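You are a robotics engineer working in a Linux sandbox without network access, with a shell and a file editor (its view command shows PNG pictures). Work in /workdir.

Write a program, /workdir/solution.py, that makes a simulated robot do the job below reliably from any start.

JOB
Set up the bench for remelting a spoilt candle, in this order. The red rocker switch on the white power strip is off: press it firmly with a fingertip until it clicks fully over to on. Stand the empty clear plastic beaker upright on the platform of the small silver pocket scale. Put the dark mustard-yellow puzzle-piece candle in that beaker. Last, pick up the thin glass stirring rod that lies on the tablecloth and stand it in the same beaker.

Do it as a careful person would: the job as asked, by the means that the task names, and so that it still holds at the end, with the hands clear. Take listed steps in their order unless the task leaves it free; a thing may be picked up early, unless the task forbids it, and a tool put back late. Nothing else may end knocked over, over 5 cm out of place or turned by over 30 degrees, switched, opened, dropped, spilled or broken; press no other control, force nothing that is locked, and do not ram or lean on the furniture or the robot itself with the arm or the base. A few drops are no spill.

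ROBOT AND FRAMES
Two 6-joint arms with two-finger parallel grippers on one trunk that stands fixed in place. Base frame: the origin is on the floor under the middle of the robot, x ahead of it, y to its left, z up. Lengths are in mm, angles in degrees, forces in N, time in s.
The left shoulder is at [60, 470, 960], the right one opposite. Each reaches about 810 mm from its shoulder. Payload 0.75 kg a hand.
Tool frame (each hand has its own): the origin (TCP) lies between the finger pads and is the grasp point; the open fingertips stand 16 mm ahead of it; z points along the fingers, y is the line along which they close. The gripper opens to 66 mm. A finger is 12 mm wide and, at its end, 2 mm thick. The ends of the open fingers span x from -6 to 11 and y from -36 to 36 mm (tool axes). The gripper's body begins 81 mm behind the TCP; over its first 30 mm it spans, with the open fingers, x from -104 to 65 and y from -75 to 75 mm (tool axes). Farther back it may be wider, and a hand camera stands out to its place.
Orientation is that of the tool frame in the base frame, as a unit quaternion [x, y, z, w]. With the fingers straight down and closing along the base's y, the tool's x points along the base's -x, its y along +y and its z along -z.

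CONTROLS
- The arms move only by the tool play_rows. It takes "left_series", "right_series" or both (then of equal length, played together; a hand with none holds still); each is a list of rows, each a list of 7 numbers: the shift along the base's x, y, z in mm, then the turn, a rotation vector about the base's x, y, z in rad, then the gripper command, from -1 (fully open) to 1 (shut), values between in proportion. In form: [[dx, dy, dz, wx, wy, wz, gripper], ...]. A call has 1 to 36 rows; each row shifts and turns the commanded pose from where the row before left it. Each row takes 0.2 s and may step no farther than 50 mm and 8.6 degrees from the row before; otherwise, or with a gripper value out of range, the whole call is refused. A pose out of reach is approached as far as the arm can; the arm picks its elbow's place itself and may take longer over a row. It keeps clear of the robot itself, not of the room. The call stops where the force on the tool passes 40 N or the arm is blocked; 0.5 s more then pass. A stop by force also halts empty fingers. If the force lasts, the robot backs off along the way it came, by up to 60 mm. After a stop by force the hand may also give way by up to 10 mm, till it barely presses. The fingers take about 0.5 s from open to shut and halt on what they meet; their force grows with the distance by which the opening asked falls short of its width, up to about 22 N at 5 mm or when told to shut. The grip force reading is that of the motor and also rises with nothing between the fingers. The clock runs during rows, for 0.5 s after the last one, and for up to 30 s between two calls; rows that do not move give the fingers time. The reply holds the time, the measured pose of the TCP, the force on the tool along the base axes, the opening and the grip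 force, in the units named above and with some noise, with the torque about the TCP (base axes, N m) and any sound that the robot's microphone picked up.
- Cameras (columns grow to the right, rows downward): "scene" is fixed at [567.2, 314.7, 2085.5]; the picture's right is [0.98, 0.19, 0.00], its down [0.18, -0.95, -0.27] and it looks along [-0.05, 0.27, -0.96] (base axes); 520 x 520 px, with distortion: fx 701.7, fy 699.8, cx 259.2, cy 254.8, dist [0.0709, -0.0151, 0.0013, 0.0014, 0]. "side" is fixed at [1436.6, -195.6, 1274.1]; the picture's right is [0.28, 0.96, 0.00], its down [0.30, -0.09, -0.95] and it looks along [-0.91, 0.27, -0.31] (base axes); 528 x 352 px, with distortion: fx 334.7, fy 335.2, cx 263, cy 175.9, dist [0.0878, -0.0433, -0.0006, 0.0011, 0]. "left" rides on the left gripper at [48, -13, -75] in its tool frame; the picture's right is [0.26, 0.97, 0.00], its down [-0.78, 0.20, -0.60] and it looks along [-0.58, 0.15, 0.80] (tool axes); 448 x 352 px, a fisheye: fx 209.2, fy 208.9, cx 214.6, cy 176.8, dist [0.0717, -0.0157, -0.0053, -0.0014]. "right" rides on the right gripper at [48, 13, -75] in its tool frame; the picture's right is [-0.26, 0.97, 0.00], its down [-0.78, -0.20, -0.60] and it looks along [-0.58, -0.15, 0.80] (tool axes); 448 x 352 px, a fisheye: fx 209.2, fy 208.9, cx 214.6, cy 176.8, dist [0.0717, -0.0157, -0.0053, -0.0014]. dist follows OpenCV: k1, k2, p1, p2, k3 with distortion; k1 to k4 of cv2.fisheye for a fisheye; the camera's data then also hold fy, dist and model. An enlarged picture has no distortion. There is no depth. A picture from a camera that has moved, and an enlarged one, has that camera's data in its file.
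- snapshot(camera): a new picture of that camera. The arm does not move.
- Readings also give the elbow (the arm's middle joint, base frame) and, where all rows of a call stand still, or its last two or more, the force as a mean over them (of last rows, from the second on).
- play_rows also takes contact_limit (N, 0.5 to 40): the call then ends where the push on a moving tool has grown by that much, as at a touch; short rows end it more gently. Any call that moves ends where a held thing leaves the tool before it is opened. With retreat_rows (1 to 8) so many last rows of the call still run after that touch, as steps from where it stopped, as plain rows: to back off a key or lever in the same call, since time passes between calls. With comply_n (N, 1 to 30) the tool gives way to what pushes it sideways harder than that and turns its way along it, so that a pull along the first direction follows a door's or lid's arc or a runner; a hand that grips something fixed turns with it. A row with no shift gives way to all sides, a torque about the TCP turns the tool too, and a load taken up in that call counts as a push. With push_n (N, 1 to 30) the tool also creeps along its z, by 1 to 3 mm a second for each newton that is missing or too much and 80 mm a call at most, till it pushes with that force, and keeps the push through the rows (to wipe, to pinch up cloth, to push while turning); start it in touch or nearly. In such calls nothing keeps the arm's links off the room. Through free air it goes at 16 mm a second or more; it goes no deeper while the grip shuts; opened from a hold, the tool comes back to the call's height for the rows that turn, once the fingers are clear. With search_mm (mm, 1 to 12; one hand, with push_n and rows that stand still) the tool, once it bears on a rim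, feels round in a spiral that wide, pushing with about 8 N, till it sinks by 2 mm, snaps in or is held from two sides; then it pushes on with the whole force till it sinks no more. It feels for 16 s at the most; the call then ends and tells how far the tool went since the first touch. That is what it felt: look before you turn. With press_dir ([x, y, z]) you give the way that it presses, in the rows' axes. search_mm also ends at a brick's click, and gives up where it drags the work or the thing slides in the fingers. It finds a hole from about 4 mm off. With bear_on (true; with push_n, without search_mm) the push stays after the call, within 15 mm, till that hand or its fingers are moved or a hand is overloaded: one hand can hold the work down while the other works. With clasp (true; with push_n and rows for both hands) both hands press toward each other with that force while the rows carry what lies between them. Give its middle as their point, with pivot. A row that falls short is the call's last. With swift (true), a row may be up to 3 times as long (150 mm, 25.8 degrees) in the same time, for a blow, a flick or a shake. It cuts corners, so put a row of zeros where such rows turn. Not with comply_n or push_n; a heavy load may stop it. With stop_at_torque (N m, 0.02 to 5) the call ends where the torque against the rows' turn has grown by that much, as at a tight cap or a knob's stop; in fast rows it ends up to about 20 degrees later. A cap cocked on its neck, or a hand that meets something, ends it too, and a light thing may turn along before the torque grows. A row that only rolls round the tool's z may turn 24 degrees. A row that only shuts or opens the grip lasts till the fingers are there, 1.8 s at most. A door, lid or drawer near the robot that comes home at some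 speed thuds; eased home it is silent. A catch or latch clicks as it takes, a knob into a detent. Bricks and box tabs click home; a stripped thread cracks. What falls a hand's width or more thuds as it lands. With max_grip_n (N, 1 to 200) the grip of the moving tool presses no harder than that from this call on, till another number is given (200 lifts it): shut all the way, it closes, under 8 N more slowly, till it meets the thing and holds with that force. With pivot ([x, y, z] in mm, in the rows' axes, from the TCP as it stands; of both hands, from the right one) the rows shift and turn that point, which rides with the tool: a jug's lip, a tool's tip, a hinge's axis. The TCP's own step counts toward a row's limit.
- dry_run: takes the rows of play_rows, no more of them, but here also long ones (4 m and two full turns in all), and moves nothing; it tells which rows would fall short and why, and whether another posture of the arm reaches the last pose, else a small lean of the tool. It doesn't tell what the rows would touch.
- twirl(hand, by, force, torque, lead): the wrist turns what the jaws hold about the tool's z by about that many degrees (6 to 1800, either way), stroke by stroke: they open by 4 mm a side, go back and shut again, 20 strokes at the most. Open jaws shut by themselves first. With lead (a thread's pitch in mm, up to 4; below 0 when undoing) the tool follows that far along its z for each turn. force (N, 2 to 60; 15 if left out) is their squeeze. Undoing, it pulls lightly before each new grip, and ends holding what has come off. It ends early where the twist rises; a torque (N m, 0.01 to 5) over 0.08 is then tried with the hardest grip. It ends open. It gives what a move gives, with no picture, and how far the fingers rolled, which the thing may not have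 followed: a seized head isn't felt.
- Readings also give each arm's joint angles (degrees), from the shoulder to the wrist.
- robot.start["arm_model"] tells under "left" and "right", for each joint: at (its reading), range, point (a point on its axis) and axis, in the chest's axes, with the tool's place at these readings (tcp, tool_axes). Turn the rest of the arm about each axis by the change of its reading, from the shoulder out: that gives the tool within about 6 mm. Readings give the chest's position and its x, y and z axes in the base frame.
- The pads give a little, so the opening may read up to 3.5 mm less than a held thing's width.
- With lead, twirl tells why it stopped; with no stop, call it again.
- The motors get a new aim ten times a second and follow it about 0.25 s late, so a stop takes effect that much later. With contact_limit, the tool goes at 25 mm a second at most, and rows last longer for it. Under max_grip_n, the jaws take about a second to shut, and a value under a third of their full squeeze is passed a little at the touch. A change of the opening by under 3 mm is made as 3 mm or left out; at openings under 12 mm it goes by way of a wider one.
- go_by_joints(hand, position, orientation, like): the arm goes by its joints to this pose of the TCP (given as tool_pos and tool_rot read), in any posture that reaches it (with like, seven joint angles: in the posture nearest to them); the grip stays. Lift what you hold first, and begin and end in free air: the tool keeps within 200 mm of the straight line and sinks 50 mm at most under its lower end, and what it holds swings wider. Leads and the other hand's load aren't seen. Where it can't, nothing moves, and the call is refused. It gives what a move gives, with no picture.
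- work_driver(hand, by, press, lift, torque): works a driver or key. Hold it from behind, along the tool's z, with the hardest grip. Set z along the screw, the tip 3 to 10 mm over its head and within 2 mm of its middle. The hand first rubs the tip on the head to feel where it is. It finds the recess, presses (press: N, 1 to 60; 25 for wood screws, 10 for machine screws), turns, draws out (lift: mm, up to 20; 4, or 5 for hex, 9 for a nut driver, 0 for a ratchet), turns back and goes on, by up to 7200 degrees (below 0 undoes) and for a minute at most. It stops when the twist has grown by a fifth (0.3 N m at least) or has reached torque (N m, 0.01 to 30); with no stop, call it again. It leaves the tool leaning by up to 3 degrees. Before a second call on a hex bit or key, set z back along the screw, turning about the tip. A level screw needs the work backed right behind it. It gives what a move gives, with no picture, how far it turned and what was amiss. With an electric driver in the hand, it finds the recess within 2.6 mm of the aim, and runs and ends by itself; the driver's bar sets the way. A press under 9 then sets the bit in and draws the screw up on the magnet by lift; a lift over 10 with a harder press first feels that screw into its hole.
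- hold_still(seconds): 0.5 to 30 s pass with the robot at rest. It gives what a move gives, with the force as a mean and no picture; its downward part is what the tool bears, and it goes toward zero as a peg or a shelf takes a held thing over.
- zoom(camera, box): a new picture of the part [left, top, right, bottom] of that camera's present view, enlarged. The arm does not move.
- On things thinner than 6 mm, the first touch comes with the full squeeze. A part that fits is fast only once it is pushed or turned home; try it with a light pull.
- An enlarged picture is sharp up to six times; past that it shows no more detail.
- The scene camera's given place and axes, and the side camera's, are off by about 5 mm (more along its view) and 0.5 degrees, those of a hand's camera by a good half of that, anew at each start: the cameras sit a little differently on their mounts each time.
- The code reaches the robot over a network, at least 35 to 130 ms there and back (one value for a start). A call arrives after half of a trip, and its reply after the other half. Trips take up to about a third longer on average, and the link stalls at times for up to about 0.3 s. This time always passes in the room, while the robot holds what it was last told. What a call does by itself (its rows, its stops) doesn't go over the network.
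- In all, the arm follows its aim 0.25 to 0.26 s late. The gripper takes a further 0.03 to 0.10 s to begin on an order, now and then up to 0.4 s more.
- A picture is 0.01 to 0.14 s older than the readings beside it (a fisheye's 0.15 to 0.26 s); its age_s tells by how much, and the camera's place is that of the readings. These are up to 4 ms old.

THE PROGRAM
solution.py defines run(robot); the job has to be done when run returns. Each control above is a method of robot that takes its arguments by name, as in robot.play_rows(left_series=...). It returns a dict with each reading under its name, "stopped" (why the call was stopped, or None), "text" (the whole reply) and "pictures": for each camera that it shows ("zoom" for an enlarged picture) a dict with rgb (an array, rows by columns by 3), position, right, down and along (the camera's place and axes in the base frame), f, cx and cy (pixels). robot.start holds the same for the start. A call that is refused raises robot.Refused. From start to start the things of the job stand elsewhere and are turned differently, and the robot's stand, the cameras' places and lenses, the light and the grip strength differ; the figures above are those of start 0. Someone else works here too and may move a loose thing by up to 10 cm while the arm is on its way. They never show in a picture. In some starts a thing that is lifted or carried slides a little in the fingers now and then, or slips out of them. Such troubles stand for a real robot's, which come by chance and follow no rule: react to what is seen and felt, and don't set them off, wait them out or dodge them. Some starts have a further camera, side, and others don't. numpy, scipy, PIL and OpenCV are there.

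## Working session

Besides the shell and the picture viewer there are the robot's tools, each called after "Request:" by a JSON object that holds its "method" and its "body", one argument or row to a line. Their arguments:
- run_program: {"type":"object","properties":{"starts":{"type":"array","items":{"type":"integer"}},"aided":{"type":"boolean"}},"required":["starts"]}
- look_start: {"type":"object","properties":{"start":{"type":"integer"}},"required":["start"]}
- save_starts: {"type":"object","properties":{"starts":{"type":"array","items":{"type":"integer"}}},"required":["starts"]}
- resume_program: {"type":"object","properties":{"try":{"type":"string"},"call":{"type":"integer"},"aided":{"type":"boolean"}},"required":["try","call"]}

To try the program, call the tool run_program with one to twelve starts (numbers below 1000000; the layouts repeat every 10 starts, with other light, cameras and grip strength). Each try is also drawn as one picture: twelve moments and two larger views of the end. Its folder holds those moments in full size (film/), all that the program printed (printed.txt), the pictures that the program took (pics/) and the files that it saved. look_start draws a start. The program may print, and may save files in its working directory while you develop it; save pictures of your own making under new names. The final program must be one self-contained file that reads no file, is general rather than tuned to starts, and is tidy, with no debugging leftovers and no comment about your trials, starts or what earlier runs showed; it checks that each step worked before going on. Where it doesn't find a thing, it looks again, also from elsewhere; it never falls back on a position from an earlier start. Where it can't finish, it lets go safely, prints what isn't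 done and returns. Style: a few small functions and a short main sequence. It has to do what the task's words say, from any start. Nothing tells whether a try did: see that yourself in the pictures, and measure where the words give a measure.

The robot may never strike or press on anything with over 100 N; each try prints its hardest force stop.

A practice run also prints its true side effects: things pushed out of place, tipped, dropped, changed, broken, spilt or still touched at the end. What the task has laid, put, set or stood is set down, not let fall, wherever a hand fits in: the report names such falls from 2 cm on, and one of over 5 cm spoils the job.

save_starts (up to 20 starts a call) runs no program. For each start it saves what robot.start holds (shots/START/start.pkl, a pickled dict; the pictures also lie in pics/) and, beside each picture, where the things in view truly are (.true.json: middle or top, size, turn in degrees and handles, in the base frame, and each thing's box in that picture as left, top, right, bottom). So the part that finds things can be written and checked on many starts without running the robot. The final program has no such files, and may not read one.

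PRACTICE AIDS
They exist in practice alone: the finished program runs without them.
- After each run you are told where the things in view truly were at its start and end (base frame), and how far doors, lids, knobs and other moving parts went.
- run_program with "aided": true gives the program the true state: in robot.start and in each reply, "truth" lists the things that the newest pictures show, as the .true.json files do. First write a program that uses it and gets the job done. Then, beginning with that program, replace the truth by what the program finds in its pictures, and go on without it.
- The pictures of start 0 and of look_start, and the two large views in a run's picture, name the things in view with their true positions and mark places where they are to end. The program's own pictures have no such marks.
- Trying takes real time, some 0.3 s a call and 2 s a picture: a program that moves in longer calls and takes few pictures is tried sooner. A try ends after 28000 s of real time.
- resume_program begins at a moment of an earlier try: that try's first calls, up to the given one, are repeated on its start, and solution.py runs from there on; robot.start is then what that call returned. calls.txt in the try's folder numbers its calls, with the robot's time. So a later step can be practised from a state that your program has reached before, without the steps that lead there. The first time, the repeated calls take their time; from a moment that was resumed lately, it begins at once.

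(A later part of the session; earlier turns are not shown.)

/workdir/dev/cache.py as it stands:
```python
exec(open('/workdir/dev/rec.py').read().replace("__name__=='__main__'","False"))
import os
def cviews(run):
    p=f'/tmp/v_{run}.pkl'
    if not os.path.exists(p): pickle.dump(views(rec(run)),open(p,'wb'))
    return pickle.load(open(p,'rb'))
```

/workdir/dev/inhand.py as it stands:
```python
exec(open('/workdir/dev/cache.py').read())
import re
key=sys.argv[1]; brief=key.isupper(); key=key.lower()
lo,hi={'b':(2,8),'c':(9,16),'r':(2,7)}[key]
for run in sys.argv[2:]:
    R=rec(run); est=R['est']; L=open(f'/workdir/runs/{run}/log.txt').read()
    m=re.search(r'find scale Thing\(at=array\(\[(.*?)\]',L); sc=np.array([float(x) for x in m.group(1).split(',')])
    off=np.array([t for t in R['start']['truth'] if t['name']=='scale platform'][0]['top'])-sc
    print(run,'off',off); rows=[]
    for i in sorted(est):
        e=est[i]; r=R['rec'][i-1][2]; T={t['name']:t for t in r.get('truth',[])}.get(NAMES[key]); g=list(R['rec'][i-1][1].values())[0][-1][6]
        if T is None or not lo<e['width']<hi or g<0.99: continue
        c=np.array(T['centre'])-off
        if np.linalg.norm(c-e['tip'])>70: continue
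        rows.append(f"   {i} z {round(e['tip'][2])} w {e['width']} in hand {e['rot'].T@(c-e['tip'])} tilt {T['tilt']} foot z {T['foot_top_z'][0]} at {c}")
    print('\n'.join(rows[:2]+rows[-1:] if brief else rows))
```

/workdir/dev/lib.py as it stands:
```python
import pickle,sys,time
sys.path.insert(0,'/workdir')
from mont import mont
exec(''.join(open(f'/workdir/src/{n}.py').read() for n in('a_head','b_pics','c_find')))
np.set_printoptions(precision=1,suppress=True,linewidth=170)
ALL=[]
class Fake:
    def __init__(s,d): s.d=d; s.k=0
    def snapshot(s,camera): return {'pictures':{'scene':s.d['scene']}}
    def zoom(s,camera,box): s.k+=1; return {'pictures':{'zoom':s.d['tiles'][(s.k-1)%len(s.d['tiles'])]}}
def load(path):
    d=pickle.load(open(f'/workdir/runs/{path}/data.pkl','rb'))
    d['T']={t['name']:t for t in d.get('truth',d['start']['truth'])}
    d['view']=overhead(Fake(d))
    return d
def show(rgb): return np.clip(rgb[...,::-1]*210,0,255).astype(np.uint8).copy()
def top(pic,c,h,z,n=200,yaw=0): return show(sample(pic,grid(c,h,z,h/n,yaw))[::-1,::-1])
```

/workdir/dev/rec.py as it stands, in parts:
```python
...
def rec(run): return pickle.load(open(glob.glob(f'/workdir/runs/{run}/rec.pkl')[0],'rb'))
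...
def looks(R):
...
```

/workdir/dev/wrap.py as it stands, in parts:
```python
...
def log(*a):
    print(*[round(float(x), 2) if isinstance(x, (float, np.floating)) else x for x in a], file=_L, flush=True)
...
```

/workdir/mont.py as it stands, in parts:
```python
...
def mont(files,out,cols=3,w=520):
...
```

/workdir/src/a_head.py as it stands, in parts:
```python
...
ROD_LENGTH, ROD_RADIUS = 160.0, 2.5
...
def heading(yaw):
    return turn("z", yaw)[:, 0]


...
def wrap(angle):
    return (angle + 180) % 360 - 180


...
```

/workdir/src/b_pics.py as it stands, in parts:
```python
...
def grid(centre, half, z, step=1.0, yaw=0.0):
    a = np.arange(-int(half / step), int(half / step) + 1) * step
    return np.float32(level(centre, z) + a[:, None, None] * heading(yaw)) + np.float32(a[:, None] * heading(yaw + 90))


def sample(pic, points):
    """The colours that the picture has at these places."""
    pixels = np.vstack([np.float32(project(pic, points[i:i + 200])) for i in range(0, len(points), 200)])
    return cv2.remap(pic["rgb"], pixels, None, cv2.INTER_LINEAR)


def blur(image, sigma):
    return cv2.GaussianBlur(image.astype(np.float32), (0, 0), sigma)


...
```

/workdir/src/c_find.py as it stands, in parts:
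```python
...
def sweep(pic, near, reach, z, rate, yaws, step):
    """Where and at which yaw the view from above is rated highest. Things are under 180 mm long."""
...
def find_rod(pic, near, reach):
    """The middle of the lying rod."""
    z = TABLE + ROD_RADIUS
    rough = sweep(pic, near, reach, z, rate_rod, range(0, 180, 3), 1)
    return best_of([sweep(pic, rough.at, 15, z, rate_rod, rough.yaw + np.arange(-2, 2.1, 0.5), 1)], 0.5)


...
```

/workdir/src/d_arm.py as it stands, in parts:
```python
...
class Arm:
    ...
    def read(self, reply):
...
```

```bash
cd /workdir && python3 dev/inhand.py r 020_start63 019_start52 020_start66 018_start40 | cut -c1-70; python3 dev/inhand.py b 020_start63 019_start52 020_start62 | cut -c1-70
```

```text
020_start63 off [-3.6 11.4  0. ]
   183 z 761 w 3.5 in hand [38.4 -1.8  4.1] tilt 90 foot z 760.0 at [2
   184 z 779 w 3.5 in hand [38.1 -1.   4.8] tilt 91 foot z 776.0 at [2
   185 z 800 w 3.5 in hand [37.8 -1.9  5.2] tilt 93 foot z 793.0 at [2
   186 z 1027 w 3.5 in hand [40.8 -1.3  5.5] tilt 174 foot z 906.0 at 
   187 z 1023 w 3.5 in hand [41.2 -1.   5.9] tilt 173 foot z 902.0 at 
   188 z 1024 w 3.5 in hand [40.8 -2.   5.6] tilt 173 foot z 903.0 at 
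   189 z 1021 w 3.5 in hand [40.8 -1.2  5.4] tilt 174 foot z 900.0 at 
   190 z 1014 w 3.5 in hand [40.8 -1.   5.2] tilt 174 foot z 893.0 at 
   191 z 1006 w 3.5 in hand [41.4 -0.9  5.9] tilt 174 foot z 886.0 at 
   192 z 1000 w 3.5 in hand [41.  -1.7  6. ] tilt 174 foot z 879.0 at 
   193 z 994 w 3.5 in hand [41.  -1.8  5.9] tilt 174 foot z 873.0 at [
   194 z 987 w 3.5 in hand [41.  -1.7  5.8] tilt 174 foot z 866.0 at [
   195 z 980 w 3.5 in hand [40.6 -1.8  5.7] tilt 174 foot z 859.0 at [
   196 z 972 w 3.5 in hand [41.4 -1.7  5.9] tilt 174 foot z 852.0 at [
   197 z 966 w 3.5 in hand [40.5 -1.   6. ] tilt 174 foot z 845.0 at [
   198 z 958 w 3.5 in hand [41.4 -1.6  5.7] tilt 174 foot z 838.0 at [
   199 z 951 w 3.5 in hand [41.1 -1.4  6.1] tilt 174 foot z 830.0 at [
   200 z 943 w 3.5 in hand [40.7 -1.5  5.6] tilt 173 foot z 822.0 at [
   201 z 935 w 3.5 in hand [40.5 -1.8  5.3] tilt 173 foot z 815.0 at [
   202 z 931 w 3.5 in hand [40.6 -0.9  6.5] tilt 174 foot z 810.0 at [
   203 z 924 w 3.5 in hand [40.6 -1.8  6.2] tilt 174 foot z 803.0 at [
   204 z 916 w 3.5 in hand [40.7 -1.4  6. ] tilt 174 foot z 795.0 at [
   205 z 909 w 3.5 in hand [40.6 -1.5  6.2] tilt 174 foot z 788.0 at [
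   206 z 902 w 3.5 in hand [40.6 -1.2  5.6] tilt 174 foot z 781.0 at [
   207 z 902 w 3.5 in hand [40.7 -1.3  5.3] tilt 174 foot z 781.0 at [
   208 z 902 w 3.2 in hand [41.8 -1.3  4.6] tilt 173 foot z 781.0 at [
019_start52 off [ 7.1 -2.4  0. ]
   185 z 761 w 3.5 in hand [-33.5   1.3   5. ] tilt 90 foot z 759.0 at
   186 z 780 w 3.5 in hand [-33.6   1.3   4. ] tilt 91 foot z 775.0 at
   187 z 800 w 3.5 in hand [-33.8   1.2   4.5] tilt 93 foot z 791.0 at
   188 z 1035 w 3.5 in hand [-33.5   2.7   5.8] tilt 172 foot z 921.0 
   189 z 1021 w 3.5 in hand [-33.6   2.2   6.3] tilt 173 foot z 907.0 
   190 z 1013 w 3.5 in hand [-33.6   2.4   5.8] tilt 172 foot z 899.0 
   191 z 1013 w 3.5 in hand [-33.6   1.5   5.8] tilt 173 foot z 899.0 
   192 z 1011 w 3.5 in hand [-33.4   2.1   5.6] tilt 173 foot z 897.0 
   193 z 1012 w 3.5 in hand [-33.6   2.1   6.1] tilt 174 foot z 898.0 
   194 z 1009 w 3.5 in hand [-33.3   2.4   6.2] tilt 174 foot z 895.0 
   195 z 1001 w 3.5 in hand [-33.8   1.8   5.8] tilt 174 foot z 887.0 
   196 z 994 w 3.5 in hand [-33.7   2.6   6.2] tilt 174 foot z 880.0 a
   197 z 986 w 3.5 in hand [-33.6   2.4   6.1] tilt 174 foot z 872.0 a
   198 z 980 w 3.5 in hand [-33.6   2.3   5.8] tilt 174 foot z 866.0 a
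   199 z 973 w 3.5 in hand [-34.3   2.3   5.7] tilt 174 foot z 859.0 a
   200 z 966 w 3.5 in hand [-34.    1.7   6. ] tilt 174 foot z 852.0 a
   201 z 960 w 3.5 in hand [-33.7   1.7   6.3] tilt 174 foot z 846.0 a
   202 z 952 w 3.5 in hand [-33.4   2.4   6.4] tilt 174 foot z 838.0 a
   203 z 944 w 3.5 in hand [-34.2   1.9   6.7] tilt 174 foot z 830.0 a
   204 z 937 w 3.5 in hand [-33.3   2.2   6.1] tilt 174 foot z 823.0 a
   205 z 930 w 3.5 in hand [-33.8   1.7   5.8] tilt 174 foot z 816.0 a
   206 z 924 w 3.5 in hand [-34.2   1.8   6.4] tilt 174 foot z 809.0 a
   207 z 915 w 3.5 in hand [-34.4   2.3   6.2] tilt 174 foot z 801.0 a
   208 z 909 w 3.5 in hand [-33.8   2.1   6. ] tilt 174 foot z 795.0 a
   209 z 903 w 3.5 in hand [-33.8   2.2   6. ] tilt 174 foot z 789.0 a
   210 z 895 w 3.5 in hand [-33.8   2.2   6.1] tilt 174 foot z 781.0 a
   211 z 895 w 3.5 in hand [-33.9   2.1   5.2] tilt 174 foot z 781.0 a
   212 z 895 w 3.5 in hand [-34.6   2.7   5.1] tilt 173 foot z 781.0 a
020_start66 off [-11.4   5.3   0. ]
   181 z 759 w 3.8 in hand [-36.9  -0.5   4. ] tilt 90 foot z 759.0 at
   182 z 790 w 3.6 in hand [-37.8  -1.6   4.5] tilt 94 foot z 787.0 at
   183 z 796 w 3.6 in hand [-37.   -0.9   5. ] tilt 94 foot z 792.0 at
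   185 z 1026 w 3.6 in hand [-48.2  -1.3   1.7] tilt 3 foot z 899.0 at
   186 z 1026 w 3.6 in hand [-47.9  -2.1   1.4] tilt 5 foot z 900.0 at
   187 z 1025 w 3.6 in hand [-47.9  -2.1   1.3] tilt 5 foot z 899.0 at
   188 z 1023 w 3.6 in hand [-47.7  -1.4   1.5] tilt 5 foot z 897.0 at
   189 z 1023 w 3.6 in hand [-47.8  -2.5   1. ] tilt 4 foot z 897.0 at
   190 z 1022 w 3.6 in hand [-47.7  -2.1   1.3] tilt 4 foot z 896.0 at
   191 z 1020 w 3.6 in hand [-47.6  -2.4   1. ] tilt 3 foot z 894.0 at
   192 z 1013 w 3.6 in hand [-47.2  -1.8   0.8] tilt 3 foot z 887.0 at
   193 z 1007 w 3.6 in hand [-48.1  -2.    1.2] tilt 3 foot z 880.0 at
   194 z 1000 w 3.6 in hand [-47.2  -1.9   0.9] tilt 3 foot z 874.0 at
   195 z 994 w 3.6 in hand [-48.1  -1.4   0.7] tilt 3 foot z 867.0 at 
   196 z 987 w 3.6 in hand [-47.6  -1.6   0.6] tilt 3 foot z 861.0 at 
   197 z 980 w 3.6 in hand [-47.5  -1.2   0.6] tilt 3 foot z 854.0 at 
   198 z 974 w 3.6 in hand [-47.2  -1.7   1.1] tilt 3 foot z 848.0 at 
   199 z 967 w 3.6 in hand [-47.4  -1.4   0.9] tilt 3 foot z 841.0 at 
   200 z 959 w 3.6 in hand [-47.5  -1.2   0.3] tilt 3 foot z 833.0 at 
   201 z 952 w 3.6 in hand [-47.4  -1.2   0.3] tilt 3 foot z 826.0 at 
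   202 z 946 w 3.6 in hand [-47.3  -1.   -0.2] tilt 3 foot z 820.0 at 
   203 z 939 w 3.6 in hand [-47.3  -0.7  -0. ] tilt 3 foot z 813.0 at 
   204 z 932 w 3.6 in hand [-46.8  -1.    0.7] tilt 3 foot z 805.0 at 
   205 z 924 w 3.6 in hand [-47.5  -0.9   0.8] tilt 3 foot z 798.0 at 
   206 z 918 w 3.6 in hand [-47.7  -0.8   0.8] tilt 3 foot z 791.0 at 
   207 z 911 w 3.6 in hand [-47.4  -0.4  -0.1] tilt 3 foot z 785.0 at 
   208 z 907 w 3.6 in hand [-47.3  -0.8   0.4] tilt 3 foot z 781.0 at 
   209 z 906 w 3.6 in hand [-46.6  -0.1  -0.4] tilt 3 foot z 781.0 at 
   210 z 906 w 3.6 in hand [-46.7  -0.1  -1.5] tilt 3 foot z 781.0 at 
018_start40 off [-10.    8.2   0. ]
   157 z 764 w 3.6 in hand [36.8  1.8  6.7] tilt 90 foot z 760.0 at [4
   158 z 785 w 3.6 in hand [36.2  2.2  8. ] tilt 92 foot z 776.0 at [5
   159 z 803 w 3.6 in hand [36.8  3.2  7.6] tilt 94 foot z 791.0 at [5
   160 z 1043 w 3.6 in hand [48.5  1.6  1.2] tilt 174 foot z 916.0 at 
   161 z 1003 w 3.6 in hand [49.   1.3  0.8] tilt 173 foot z 877.0 at 
   162 z 958 w 3.6 in hand [48.   2.4  1. ] tilt 173 foot z 832.0 at [
   163 z 955 w 3.6 in hand [47.7  2.2  0.5] tilt 173 foot z 829.0 at [
   164 z 952 w 3.6 in hand [48.4  2.8  0.4] tilt 173 foot z 826.0 at [
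   165 z 945 w 3.6 in hand [48.8  1.8  0.5] tilt 173 foot z 819.0 at [
   166 z 937 w 3.6 in hand [48.3  2.1  0.2] tilt 173 foot z 812.0 at [
   167 z 930 w 3.6 in hand [47.8  2.  -0. ] tilt 173 foot z 804.0 at [
   168 z 922 w 3.6 in hand [48.   1.6  0.5] tilt 173 foot z 796.0 at [
   169 z 916 w 3.6 in hand [47.7  2.3  0.3] tilt 173 foot z 790.0 at [
   170 z 907 w 3.6 in hand [47.1  2.1  0.9] tilt 173 foot z 782.0 at [
   171 z 907 w 3.6 in hand [47.3  1.9  0.1] tilt 173 foot z 781.0 at [
   172 z 906 w 3.6 in hand [48.2  2.1 -0.8] tilt 173 foot z 781.0 at [
   173 z 906 w 3.6 in hand [47.8  2.1 -1.7] tilt 173 foot z 781.0 at [
020_start63 off [-3.6 11.4  0. ]
   79 z 834 w 4.2 in hand [ 17.6 -28.3  26.5] tilt 1 foot z 760.0 at [
   80 z 867 w 3.8 in hand [ 18.1 -28.7  26.4] tilt 3 foot z 790.0 at [
   81 z 911 w 3.8 in hand [ 19.2 -28.4  26.4] tilt 1 foot z 836.0 at [
   84 z 883 w 3.8 in hand [ 18.7 -28.7  27.7] tilt 1 foot z 808.0 at [
   85 z 867 w 3.8 in hand [ 18.4 -28.3  27.2] tilt 1 foot z 791.0 at [
   86 z 862 w 3.8 in hand [ 18.  -27.7  27.8] tilt 0 foot z 787.0 at [
   87 z 860 w 3.8 in hand [ 18.4 -27.9  27.3] tilt 1 foot z 785.0 at [
   88 z 874 w 3.8 in hand [ 17.3 -28.5  27.7] tilt 0 foot z 799.0 at [
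   91 z 857 w 3.8 in hand [ 17.6 -28.2  26.8] tilt 2 foot z 782.0 at [
   92 z 856 w 3.8 in hand [ 17.7 -27.5  26. ] tilt 0 foot z 782.0 at [
   93 z 859 w 3.8 in hand [ 18.  -27.6  25.8] tilt 0 foot z 785.0 at [
   94 z 864 w 3.8 in hand [ 17.9 -28.3  26. ] tilt 0 foot z 790.0 at [
   95 z 865 w 3.8 in hand [ 17.7 -27.8  26.1] tilt 1 foot z 791.0 at [
   96 z 858 w 3.8 in hand [ 17.9 -27.3  26.2] tilt 1 foot z 784.0 at [
   97 z 854 w 3.8 in hand [ 18.3 -27.6  26.4] tilt 1 foot z 780.0 at [
   98 z 854 w 3.8 in hand [ 17.4 -27.5  26. ] tilt 2 foot z 779.0 at [
   99 z 851 w 3.8 in hand [ 18.3 -28.1  26.4] tilt 2 foot z 776.0 at [
   100 z 851 w 3.8 in hand [ 17.6 -27.7  25.7] tilt 3 foot z 776.0 at 
   101 z 851 w 4.2 in hand [ 18.4 -27.9  25.2] tilt 3 foot z 776.0 at 
   102 z 851 w 4.2 in hand [ 18.5 -28.   25.4] tilt 3 foot z 776.0 at 
019_start52 off [ 7.1 -2.4  0. ]
   75 z 833 w 3.8 in hand [18.5 26.9 23.8] tilt 3 foot z 759.0 at [ 46
   76 z 860 w 3.8 in hand [18.2 26.6 24.2] tilt 4 foot z 785.0 at [ 47
   77 z 870 w 3.8 in hand [18.3 26.8 23.3] tilt 5 foot z 795.0 at [ 47
   78 z 902 w 3.8 in hand [18.1 25.6 24.6] tilt 3 foot z 827.0 at [498
   81 z 875 w 3.8 in hand [18.  27.6 24.9] tilt 3 foot z 800.0 at [498
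   82 z 862 w 3.8 in hand [18.2 27.6 24.3] tilt 3 foot z 788.0 at [498
   85 z 853 w 3.8 in hand [19.2 27.6 26.7] tilt 3 foot z 776.0 at [498
   86 z 852 w 3.8 in hand [19.1 27.2 25.7] tilt 3 foot z 776.0 at [498
   87 z 852 w 3.8 in hand [18.8 27.3 26. ] tilt 3 foot z 776.0 at [499
020_start62 off [-3.5  1.4  0. ]
   78 z 832 w 3.7 in hand [16.9 26.  23.8] tilt 4 foot z 759.0 at [ 47
   79 z 859 w 3.7 in hand [17.  25.6 23.3] tilt 5 foot z 785.0 at [ 48
   80 z 870 w 3.7 in hand [16.9 26.9 23.5] tilt 5 foot z 796.0 at [ 48
   81 z 909 w 3.7 in hand [17.4 27.9 24. ] tilt 3 foot z 835.0 at [506
   84 z 882 w 3.7 in hand [17.4 27.8 23.6] tilt 4 foot z 808.0 at [507
   85 z 865 w 3.7 in hand [17.2 27.5 23.8] tilt 4 foot z 791.0 at [507
   86 z 862 w 3.7 in hand [17.1 27.9 24.5] tilt 4 foot z 788.0 at [507
   87 z 870 w 3.7 in hand [17.1 27.7 23.4] tilt 4 foot z 796.0 at [509
   90 z 867 w 3.7 in hand [16.8 29.  22.7] tilt 4 foot z 794.0 at [510
   91 z 855 w 3.7 in hand [16.9 28.7 22.8] tilt 4 foot z 783.0 at [507
   92 z 855 w 3.7 in hand [16.4 28.3 22.5] tilt 4 foot z 782.0 at [506
   93 z 853 w 3.7 in hand [16.  28.9 22.5] tilt 4 foot z 781.0 at [507
   94 z 850 w 3.7 in hand [16.6 28.4 22.4] tilt 4 foot z 777.0 at [508
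   95 z 848 w 3.7 in hand [16.5 29.2 23.2] tilt 4 foot z 776.0 at [510
   96 z 848 w 3.7 in hand [16.5 28.4 23.2] tilt 4 foot z 776.0 at [512
   97 z 848 w 3.7 in hand [17.2 28.8 23. ] tilt 4 foot z 776.0 at [511
```

```bash
cd /workdir; for r in 020_start50 020_start66; do grep -E "find rod|sight rod|TROUBLE|standing" runs/$r/log.txt | cut -c1-200; python3 dev/rec.py $r 130 260 0 0 r | head -8; done; sed -n '/STEP stand the beaker/,/STEP put/p' runs/020_start63/log.txt | cut -c1-170 | tail -32
```

```text
standing None
find rod Thing(at=array([502.7, 476.6, 762.5], dtype=float32), yaw=45.5, score=1.0054205656051636, fallen=False)
sight rod None was [502.7 476.6 762.5] 45.5 located False
TROUBLE the rod is no longer seen where it was
standing 0.03
find rod Thing(at=array([570.7, 477.4, 762.5], dtype=float32), yaw=47.5, score=0.8293818831443787, fallen=False)
sight rod None was [570.7 477.4 762.5] 47.5 located True
TROUBLE the rod is no longer seen where it was
standing 0.03
find rod Thing(at=array([570.6, 477.4, 762.5], dtype=float32), yaw=47.5, score=0.8229755759239197, fallen=False)
sight rod None was [570.6 477.4 762.5] 47.5 located True
standing 0.62
130 r [491, 463, 762] yaw -45.0 tilt 90 z [760.0, 765.0]
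154 r [500, 460, 762] yaw 135.0 tilt 90 z [759.0, 766.0]
155 r [513, 461, 762] yaw 137.0 tilt 90 z [759.0, 766.0]
157 r [559, 464, 762] yaw 138.0 tilt 90 z [759.0, 766.0]
210 r [558, 467, 762] yaw 137.0 tilt 90 z [759.0, 766.0]
211 r [571, 463, 790] yaw 141.0 tilt 92 z [784.0, 797.0]
212 r [575, 464, 801] yaw 142.0 tilt 93 z [794.0, 808.0]
213 r [568, 556, 961] yaw 169.0 tilt 58 z [915.0, 1006.0]
standing None
find rod Thing(at=array([337.4, 125.7, 762.5], dtype=float32), yaw=0.0, score=0.9109615087509155, fallen=False)
sight rod None was [337.4 125.7 762.5] 0.0 located False
TROUBLE the rod is no longer seen where it was
standing 0.07
find rod Thing(at=array([365.4, 185.6, 762.5], dtype=float32), yaw=-0.5, score=0.9825674891471863, fallen=False)
sight rod Thing(at=array([369.4, 188.7, 762.5], dtype=float32), yaw=0.5, score=0.8346614837646484, fallen=False) was [365.4 185.6 762.5] -0.5 located False
standing 0.58
130 r [325, 130, 762] yaw -90.0 tilt 90 z [760.0, 765.0]
152 r [342, 170, 762] yaw 89.0 tilt 90 z [760.0, 765.0]
153 r [354, 191, 762] yaw -91.0 tilt 90 z [759.0, 766.0]
181 r [354, 194, 763] yaw -90.0 tilt 90 z [759.0, 766.0]
182 r [366, 180, 796] yaw -83.0 tilt 94 z [787.0, 804.0]
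183 r [367, 179, 801] yaw -82.0 tilt 94 z [792.0, 811.0]
184 r [462, 200, 985] yaw -90.0 tilt 46 z [927.0, 1043.0]
185 r [565, 163, 979] yaw -42.0 tilt 3 z [899.0, 1059.0]
  #79 t=66 r n=0 tip [457.5 -79.  834.4] lag [-4.5 -5.8 -4.4] ang [41.7 28.8 -6.3] F [-7.1 -8.1 -0.5] w 4.2 
  #80 t=67 r n=5 tip [463.6 -73.5 866.8] lag [ -4.1  -6.  -22.7] ang [41.  32.1 -6.1] F [ 6.1  6.5 -6.8] w 3.8 
  #81 t=70 r n=10 tip [477.6  23.7 911.3] lag [-0.9 -4.4 -2.7] ang [68.  29.9 -6. ] F [-17.1 -21.   -3.7] w 3.8 
  look #83 sure=True jump [-0.3 -1.4  0.1] [0.1 0.  0.2] tip [477.3  22.3 911.4] q [50.1, 45.0, 0.0, 51.2, 2.3, 54.9, -19.7]
  #84 t=72 r n=2 tip [478.1  22.2 883.2] lag [-0.  -3.6  3.9] ang [67.4 29.7 -5.9] F [3.6 3.1 5.6] w 3.8 
  #85 t=73 r n=2 tip [476.6  25.3 866.7] lag [-1.5 -4.  -0.7] ang [67.4 29.2 -5.7] F [-7.3 -9.4  3.1] w 3.8 
  #86 t=74 r n=1 tip [478.4  25.8 862.4] lag [-1.2 -3.7 -4.8] ang [66.7 29.6 -7. ] F [6.8 8.2 3.3] w 3.8 
  #87 t=75 r n=1 tip [475.7  23.7 860.3] lag [ -3.2  -5.8 -15.8] ang [66.9 28.7 -6.7] F [ -8.5 -12.1  -4.6] w 3.8 
  #88 t=76 r n=1 tip [477.7  26.8 874.1] lag [ -3.4  -5.  -13.2] ang [67.  28.9 -6.8] F [-10.9 -14.   -3.5] w 3.8 
  look #90 sure=True jump [ 0.7  0.3 -1.3] [ 0.   0.1 -0.2] tip [478.4  27.1 872.8] q [51.0, 48.2, 0.0, 52.3, -0.1, 51.2, -17.2]
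  #91 t=77 r n=1 tip [473.8  22.2 856.9] lag [ -3.9  -3.4 -14.4] ang [67.6 28.2 -5.8] F [10.  12.9  0.5] w 3.8 
  #92 t=78 r n=1 tip [479.1  23.3 855.9] lag [ -2.9  -5.6 -21.9] ang [66.8 29.4 -6.8] F [14.1 17.1 -1.8] w 3.8 
  #93 t=79 r n=1 tip [477.3  24.6 858.9] lag [ -3.5  -6.9 -26.4] ang [67.  29.2 -6.6] F [-3.3 -4.9 -6.9] w 3.8 
  #94 t=80 r n=1 tip [478.4  26.6 863.9] lag [ -3.1  -6.3 -21.5] ang [67.  29.6 -6.7] F [-6.4 -9.3 -5.5] w 3.8 
  #95 t=80 r n=1 tip [479.5  28.  864.8] lag [ -2.   -4.5 -13.7] ang [66.8 30.3 -7. ] F [12.1 13.7  1.3] w 3.8 
  #96 t=81 r n=1 tip [479.1  26.8 858.1] lag [ -1.9  -4.5 -13.4] ang [66.7 30.3 -6.9] F [10.7 12.9  1.5] w 3.8 
  #97 t=82 r n=1 tip [478.7  26.2 854.3] lag [ -1.9  -4.6 -10.2] ang [66.6 30.5 -7.1] F [ 9.9 10.8  1.6] w 3.8 
  #98 t=83 r n=1 tip [479.6  27.4 853.5] lag [-0.9 -3.3 -4.1] ang [66.6 31.  -7.3] F [7.2 7.3 3.6] w 3.8 
  #99 t=84 r n=1 tip [479.9  28.  851.1] lag [-0.1 -2.   0.4] ang [66.4 31.7 -7.5] F [12.4 15.2  8.9] w 3.8 
  #100 t=85 r n=1 tip [480.1  28.4 851.2] lag [ 0.8 -0.4  7.3] ang [66.3 32.2 -7.7] F [12.4 13.8 11.6] w 3.8 
  #101 t=86 r n=1 tip [480.1  29.  851. ] lag [ 1.5  1.4 14. ] ang [66.1 33.1 -7.9] F [11.1 13.8 14.4] w 4.2 
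  #102 t=87 r n=1 tip [479.7  28.9 851.1] lag [ 1.9  2.8 16. ] ang [66.2 33.5 -8.2] F [11.  14.4 13.3] w 4.2 
  #103 t=89 r n=0 tip [479.3  28.7 850.8] lag [ 1.6  2.6 15.8] ang [66.4 33.2 -8.1] F [-4.8 -6.6 -1.4] w 24.0 
  #104 t=91 r n=6 tip [479.8  28.2 868.4] lag [ -3.8  -4.  -27.8] ang [65.7 37.  -9.2] F [15.9 19.7 -3.6] w 24.0 
  #105 t=92 r n=3 tip [482.   30.7 899.7] lag [ -3.1  -3.3 -27.7] ang [65.1 39.7 -9.7] F [16.2 21.8 -1.5] w 24.0 
  #106 t=97 r n=20 tip [ 237.3 -441.6 1096.5] lag [1.6 0.2 4. ] ang [2.8 3.1 1.3] F [7.6 4.3 5.6] w 24.0 
on scale Thing(at=array([502.6,  11.6, 777. ], dtype=float32), yaw=0, score=0.5156632, fallen=False) [507.6   8.6 777. ]
on scale Thing(at=array([502.6,  11.6, 777. ], dtype=float32), yaw=0, score=0.5156632, fallen=False) [507.6   8.6 777. ]
patch 0 False
on scale Thing(at=array([502.6,  11.6, 777. ], dtype=float32), yaw=0, score=0.5156632, fallen=False) [507.6   8.6 777. ]
patch 0 False
STEP put the candle in the beaker
```

```bash
cd /workdir && grep -nE "look|sight" runs/020_start50/log.txt | tail -9 | cut -c1-150; python3 - <<'E'
exec(open('/workdir/dev/cache.py').read())
R=rec('020_start50')
L=[l for l in looks(R) if l[0]>160 and l[2] is not None]
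ims=[]
for i,pic,z,T,k in L:
    at=np.array([570.6,477.4,762.5])
    ims.append(np.uint8(np.clip(cv2.resize(pic['rgb'],(448,352))[...,::-1]*200,0,255)))
    ims.append(np.uint8(np.clip(z['rgb'][...,::-1]*200,0,255)))
    ims.append(np.uint8(np.clip(sample(z,grid(at,110,762.5,0.5,47.5))[...,::-1]*200,0,255)))
    print(i,find_rod(z,at,30), sweep(z,at,30,762.5,rate_rod,range(0,180,3),1))
mont(ims,'/workdir/pics/a.png',3,420)
E
```

```text
131:  look #156 sure=True jump [-2.4  2.  -1.1] [-0.1  0.4  0.1] tip [521.2 501.5 811.5] q [-6.7, 34.8, 0.0, 85.2, 9.7, 67.7, 36.0]
135:  look #161 sure=False jump [0. 0. 0.] [0. 0. 0.] tip [530.6 504.4 788. ] q [-6.9, 38.2, 0.0, 83.8, 9.8, 65.0, 37.3]
136:sight rod None was [502.7 476.6 762.5] 45.5 located False
152:  look #176 sure=True jump [-3.4 -1.2 -1.3] [ 0.3 -0.1  0.1] tip [537.5 439.  816.3] q [10.0, 26.9, 0.0, 99.0, -13.1, 46.9, -112.4]
156:  look #181 sure=True jump [-0.   0.1 -0.4] [ 0.3 -0.3 -0. ] tip [544.5 449.3 787.3] q [8.6, 31.2, 0.0, 97.8, -13.9, 44.2, -110.6]
157:sight rod None was [570.7 477.4 762.5] 47.5 located True
173:  look #196 sure=True jump [ 0.1 -0.1  0.9] [-0.3  0.4  0. ] tip [544.5 439.5 819.7] q [9.5, 27.8, 0.0, 96.5, -11.9, 48.7, -114.3]
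179:  look #203 sure=True jump [ 0.2  0.3 -1.2] [ 0.1 -0.2 -0. ] tip [545.  449.3 786.9] q [8.8, 30.7, 0.0, 99.0, -15.0, 42.5, -108.9]
180:sight rod None was [570.6 477.4 762.5] 47.5 located True
161 Thing(at=array([570.5, 478.8, 762.5], dtype=float32), yaw=np.float64(48.0), score=np.float64(0.5458548665046692), fallen=False) Thing(at=array([570.5, 478.8, 762.5], dtype=float32), yaw=48, score=np.float64(0.5459007024765015), fallen=False)
181 None Thing(at=array([571.2, 479.6, 762.5], dtype=float32), yaw=48, score=np.float64(0.4139094650745392), fallen=False)
203 None Thing(at=array([569.2, 480.2, 762.5], dtype=float32), yaw=45, score=np.float64(0.30548396706581116), fallen=False)
```

View /workdir/pics/a.png

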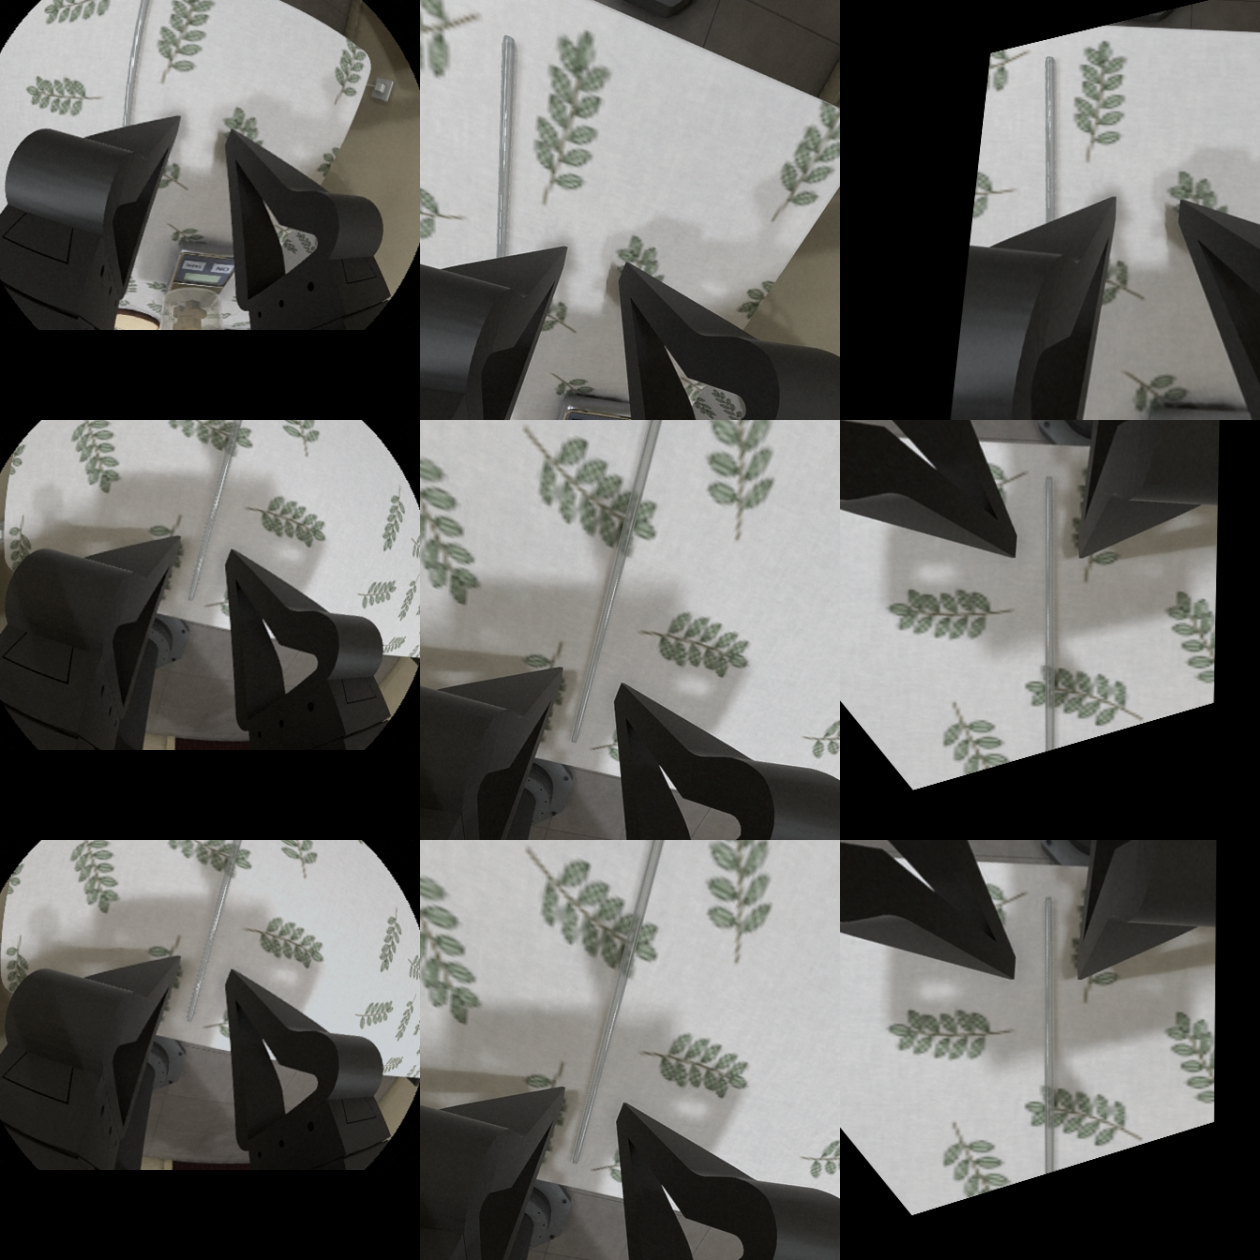

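```bash
cd /workdir && cat t40.py; cat dev/cache.py; ls -d runs/01[5-9]* runs/020* | tr '\n' ' '; df -h /workdir | tail -1
```

```text
exec(open('/workdir/dev/cache.py').read())
runs=['015_start0','015_start1','015_start5','015_start6','015_start8']+[f'016_start{k}' for k in (32,33,34,35,36,37)]+[f'018_start{k}' for k in (40,41,43,48,49)]+[f'019_start{k}' for k in (50,52,54,55,56,57)]
ims=[]
for run in runs:
    V=cviews(run); cl=Cloth(V[0][1]); sw=find_switch(V[0][1],cl.centre,550); sc=find_scale(V[0][1],cl.centre,550)
    raw=lambda v: sweep(v, cl.centre, 550, TABLE + ROD_RADIUS, rate_line, range(0, 180, 3), 2)
    cl.leave_out(sw.at+45*heading(sw.yaw),85); cl.leave_out(sc.at,60)
    r=raw(cl.cut_out(V[0][1])); extra=raw(cl.cut_out(V[4][1])).score if run in('018_start49','016_start33','019_start52') else 0
    if run[-2:] in('t0','40','50','43','35','t5'): ims.append(top(cl.cut_out(V[0][1]),cl.centre,500,760,200))
    cl.leave_out(r.at,60); b=raw(cl.cut_out(V[0][1]))
    c=find_candle(V[0][1],cl.centre,550); T=V[0][2]; off=sw.at-T['power strip switch']['centre']; tc=T['puzzle piece candle']
    other=fit_candle(V[0][1],c.at,range(0,360,5),True).score
    print(run,'rod',round(r.score,2),(r.at-off-T['glass stirring rod']['centre'])[:2],'moved',round(extra,2),'false',round(b.score,2),(b.at-sw.at)[:2],b.yaw,'| candle',round(c.score,2),c.fallen,round(other,2),(c.at-off-tc['centre'])[:2],wrap(c.yaw-tc['yaw']),flush=True)
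mont(ims,'pics/a.png',3,400)
V=cviews('019_start56'); c=find_candle(V[3][1],Cloth(V[0][1]).centre,550); print(c, fit_candle(V[3][1],c.at,range(0,360,5),False))
for l in looks(rec('019_start56')):
    if l[2] is not None and l[0]>130: print(l[0],find_candle(l[2],c.at,30))
exec(open('/workdir/dev/rec.py').read().replace("__name__=='__main__'","False"))
import os
def cviews(run):
    p=f'/tmp/v_{run}.pkl'
    if not os.path.exists(p): pickle.dump(views(rec(run)),open(p,'wb'))
    return pickle.load(open(p,'rb'))
runs/015_start0 runs/015_start1 runs/015_start5 runs/015_start6 runs/015_start8 runs/016_start30 runs/016_start31 runs/016_start32 runs/016_start33 runs/016_start34 runs/016_start35 runs/016_start36 runs/016_start37 runs/016_start38 runs/016_start39 runs/017_start40 runs/017_start41 runs/017_start43 runs/017_start48 runs/017_start49 runs/018_start40 runs/018_start41 runs/018_start43 runs/018_start48 runs/018_start49 runs/019_start50 runs/019_start52 runs/019_start54 runs/019_start55 runs/019_start56 runs/019_start57 runs/020_start50 runs/020_start56 runs/020_start61 runs/020_start62 runs/020_start63 runs/020_start66 /dev/vda        252G   11G   72G  13% /
```

```bash
cd /workdir && cat > t41.py <<'E'
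exec(open('/workdir/dev/cache.py').read())
import re
p='/tmp/rodsights.pkl'
if not os.path.exists(p):
    S=[]
    for d in sorted(glob.glob('runs/01[5689]_*')+glob.glob('runs/020_*')):
        run=d.split('/')[1]; txt=open(d+'/log.txt').read()
        L={l[0]:l for l in looks(rec(run))}; last=None
        for line in txt.splitlines():
            m=re.match(r'\s+look #(\d+)',line)
            if m: last=int(m.group(1))
            m=re.match(r'sight rod (.*) was \[(.*?)\] (\S+)',line)
            if m and last in L and L[last][2] is not None:
                z=dict(L[last][2]); z['rgb']=z['rgb'].astype(np.float16)
                S.append((run,last,z,np.array([float(x) for x in m.group(2).split()]),float(m.group(3)),m.group(1)!='None'))
    pickle.dump(S,open(p,'wb'))
S=pickle.load(open(p,'rb'))
def make(noise,rel):
    def rate(rgb,_):
        red, green, blue = cv2.split(rgb)
        grey = blur((red + green + blue) / 3, 0.6)
        along, across = (cv2.blur(cv2.Sobel(grey, -1, *order) ** 2, (1, 3)) for order in ((0, 1), (1, 0)))
        edge = (across - along) / (across + along + (noise*(np.maximum(grey,0.2) if rel else 1)) ** 2)
        edges = np.minimum(*((np.roll(edge, 2 * side, 1) + np.roll(edge, 3 * side, 1)) / 2 for side in (-1, 1)))
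        sides = np.roll(grey, 6, 1), np.roll(grey, -6, 1)
        clear, shade = np.minimum(*sides) > 0.35, np.maximum(*sides) < 0.35
        edges = np.maximum(edges, 0) * (grey > 0.2) * (abs(green - blue) + abs(green - red) < 0.25 * grey)
        evidence = 0.7 * np.minimum(edges / 0.2 - 1, 1) * clear + 0.4 * edges * (clear | shade)
        pattern = np.pad(np.ones((int(ROD_LENGTH) + 1, 1), np.float32), ((10, 10), (0, 0)), constant_values=-0.5)
        return cv2.filter2D(np.float32(evidence), -1, pattern / ROD_LENGTH)
    return rate
for run,i,z,at,yaw,ok in S:
    z=dict(z,rgb=np.float32(z['rgb'])); out=[]
    for rate in (make(.12,0),make(.12,1),make(.08,1)):
        t=sweep(z,at,30,762.5,rate,yaw+np.arange(-18,19,1.5),1); side=(t.at-at)@heading(yaw+90)
        def masked(rgb,s):
            r=rate(rgb,s); j=r.shape[1]//2+int(round(side)); r[:,j-9:j+10]=-9; return r
        f=sweep(z,at,30,762.5,masked,[t.yaw],1)
        out.append(f'{t.score:.2f} ({side:5.1f},{wrap(2*(t.yaw-yaw))/2:4.1f}) other {f.score:5.2f}')
    print(run,i,ok,' | '.join(out))
E
python3 t41.py
```

```text
Traceback (most recent call last):
  File "/workdir/t41.py", line 8, in <module>
    L={l[0]:l for l in looks(rec(run))}; last=None
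                             ~~~^^^^^
  File "<string>", line 3, in rec
IndexError: list index out of range
```

```bash
cd /workdir && sed -i "s|        run=d.split('/')\[1\]; txt|        if not os.path.exists(d+'/rec.pkl'): continue\n        run=d.split('/')[1]; txt|" t41.py && python3 t41.py
```

```text
016_start32 186 True 0.67 ( -0.0, 0.0) other -0.20 | 0.69 ( -1.0, 0.0) other -0.20 | 0.70 ( -1.0, 0.0) other -0.19
016_start32 205 True 0.74 (  0.0, 0.0) other -0.21 | 0.74 (  0.0, 0.0) other -0.21 | 0.76 (  0.0, 0.0) other -0.20
016_start33 153 False -0.17 (  9.6,-3.0) other -0.22 | -0.16 (  8.3,-1.5) other -0.21 | -0.14 (  9.5,-3.0) other -0.21
016_start33 172 True 0.85 (  1.0, 0.0) other -0.10 | 0.87 (  1.0, 0.0) other -0.07 | 0.88 (  1.0, 0.0) other -0.06
016_start34 160 True 0.60 (  1.3,-1.5) other -0.20 | 0.63 (  0.0, 0.0) other -0.20 | 0.64 (  1.3,-1.5) other -0.19
016_start34 180 True 0.62 (  1.0, 0.0) other -0.21 | 0.65 (  1.0, 0.0) other -0.20 | 0.67 (  1.0, 0.0) other -0.19
016_start35 175 True 0.81 (  0.9, 1.5) other -0.20 | 0.82 (  0.9, 1.5) other -0.20 | 0.83 (  0.1, 1.5) other -0.18
016_start36 143 True 0.88 ( -1.0, 0.0) other -0.22 | 0.90 ( -1.0, 0.0) other -0.21 | 0.91 ( -1.0, 0.0) other -0.19
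016_start37 141 True 0.79 ( -1.0, 0.0) other -0.27 | 0.81 ( -1.0, 0.0) other -0.26 | 0.82 ( -1.0, 0.0) other -0.24
018_start40 149 True 0.83 ( -0.0, 0.0) other -0.22 | 0.84 ( -0.0, 0.0) other -0.21 | 0.84 ( -0.0, 0.0) other -0.19
018_start41 158 True 0.76 (  0.0, 0.0) other -0.20 | 0.77 (  0.0, 0.0) other -0.20 | 0.78 (  0.0, 0.0) other -0.19
018_start43 154 True 0.64 ( -0.0, 0.0) other -0.19 | 0.68 (  0.3,-1.5) other -0.22 | 0.71 (  0.4,-1.5) other -0.22
018_start43 200 True 0.60 ( -2.0, 0.0) other  0.09 | 0.63 ( -2.0, 0.0) other  0.10 | 0.63 ( -2.0, 0.0) other  0.10
018_start43 224 False 0.49 ( -3.0, 0.0) other  0.13 | 0.56 ( -2.0, 0.0) other  0.13 | 0.57 ( -2.0, 0.0) other  0.15
018_start43 246 True 0.59 ( -2.4,-1.5) other  0.06 | 0.65 ( -2.4,-1.5) other  0.08 | 0.66 ( -2.4,-1.5) other  0.08
018_start48 128 True 0.82 ( -0.0, 0.0) other -0.04 | 0.84 ( -0.0, 0.0) other -0.01 | 0.85 ( -0.0, 0.0) other -0.00
018_start49 142 False -0.19 (-29.9, 4.5) other -0.28 | -0.17 (-29.9, 4.5) other -0.27 | -0.15 (-29.9, 4.5) other -0.22
018_start49 183 True 0.69 (  0.3, 1.5) other -0.05 | 0.69 (  1.0, 1.5) other -0.01 | 0.70 (  1.0, 1.5) other  0.01
019_start50 150 False 0.06 ( -3.7, 4.5) other -0.08 | 0.14 ( -5.0, 6.0) other  0.02 | 0.18 ( -5.0, 6.0) other  0.09
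019_start50 171 False 0.09 ( -9.0, 0.0) other  0.01 | 0.20 ( -9.0, 0.0) other  0.05 | 0.24 ( -9.0, 0.0) other  0.06
019_start50 200 False 0.08 ( -7.1, 3.0) other -0.01 | 0.23 ( -8.4, 3.0) other  0.03 | 0.27 ( -8.4, 3.0) other  0.07
019_start50 230 False 0.07 ( -7.2, 3.0) other -0.09 | 0.21 ( -8.5, 3.0) other  0.02 | 0.25 (-10.0, 0.0) other  0.08
019_start50 263 False 0.11 ( -7.1, 3.0) other -0.07 | 0.24 ( -8.5, 3.0) other -0.02 | 0.27 ( -8.4, 3.0) other  0.04
019_start50 297 False 0.09 ( -2.2, 6.0) other -0.09 | 0.19 ( -2.3, 6.0) other -0.00 | 0.21 ( -4.6, 7.5) other  0.04
019_start52 151 False -0.13 ( -0.6, 3.0) other -0.22 | -0.12 ( -0.6, 3.0) other -0.21 | -0.10 ( -0.6, 3.0) other -0.20
019_start52 174 True 0.63 (  0.8,-1.5) other -0.01 | 0.66 ( -0.2,-1.5) other -0.00 | 0.68 ( -0.2,-1.5) other -0.00
019_start54 156 True 0.64 (  0.0, 0.0) other -0.19 | 0.67 (  0.0, 0.0) other -0.19 | 0.69 (  0.0, 0.0) other -0.18
019_start55 143 True 0.77 ( -1.0, 0.0) other -0.20 | 0.78 ( -1.0, 0.0) other -0.19 | 0.78 ( -1.0, 0.0) other -0.17
019_start57 149 True 0.71 ( -0.0, 0.0) other  0.00 | 0.77 ( -0.0, 0.0) other  0.01 | 0.81 ( -0.0, 0.0) other  0.01
020_start50 161 False -0.19 (-28.2,-6.0) other -0.28 | -0.18 (-28.2,-6.0) other -0.27 | -0.17 (-28.2,-6.0) other -0.23
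020_start50 181 False 0.37 (  0.5,-1.5) other -0.30 | 0.44 (  2.9,-3.0) other -0.29 | 0.50 (  2.9,-3.0) other -0.28
020_start50 203 False 0.37 ( -0.0, 0.0) other -0.29 | 0.45 ( -0.0, 0.0) other -0.27 | 0.50 ( -0.0, 0.0) other -0.26
020_start56 151 True 0.80 (  0.0, 0.0) other -0.24 | 0.81 (  0.0, 0.0) other -0.23 | 0.81 (  0.0, 0.0) other -0.22
020_start61 173 True 0.86 ( -0.0, 0.0) other -0.27 | 0.87 ( -0.0, 0.0) other -0.26 | 0.87 ( -0.0, 0.0) other -0.25
020_start63 177 True 0.64 ( -0.0, 0.0) other -0.22 | 0.66 ( -0.0, 0.0) other -0.22 | 0.68 ( -0.0, 0.0) other -0.21
020_start66 155 False -0.16 (-27.9,-4.5) other -0.31 | -0.14 (-27.9,-4.5) other -0.30 | -0.12 (-27.9,-4.5) other -0.28
020_start66 174 True 0.79 (  3.0, 0.0) other -0.08 | 0.83 (  3.0, 0.0) other -0.07 | 0.86 (  3.0, 0.0) other -0.07
```

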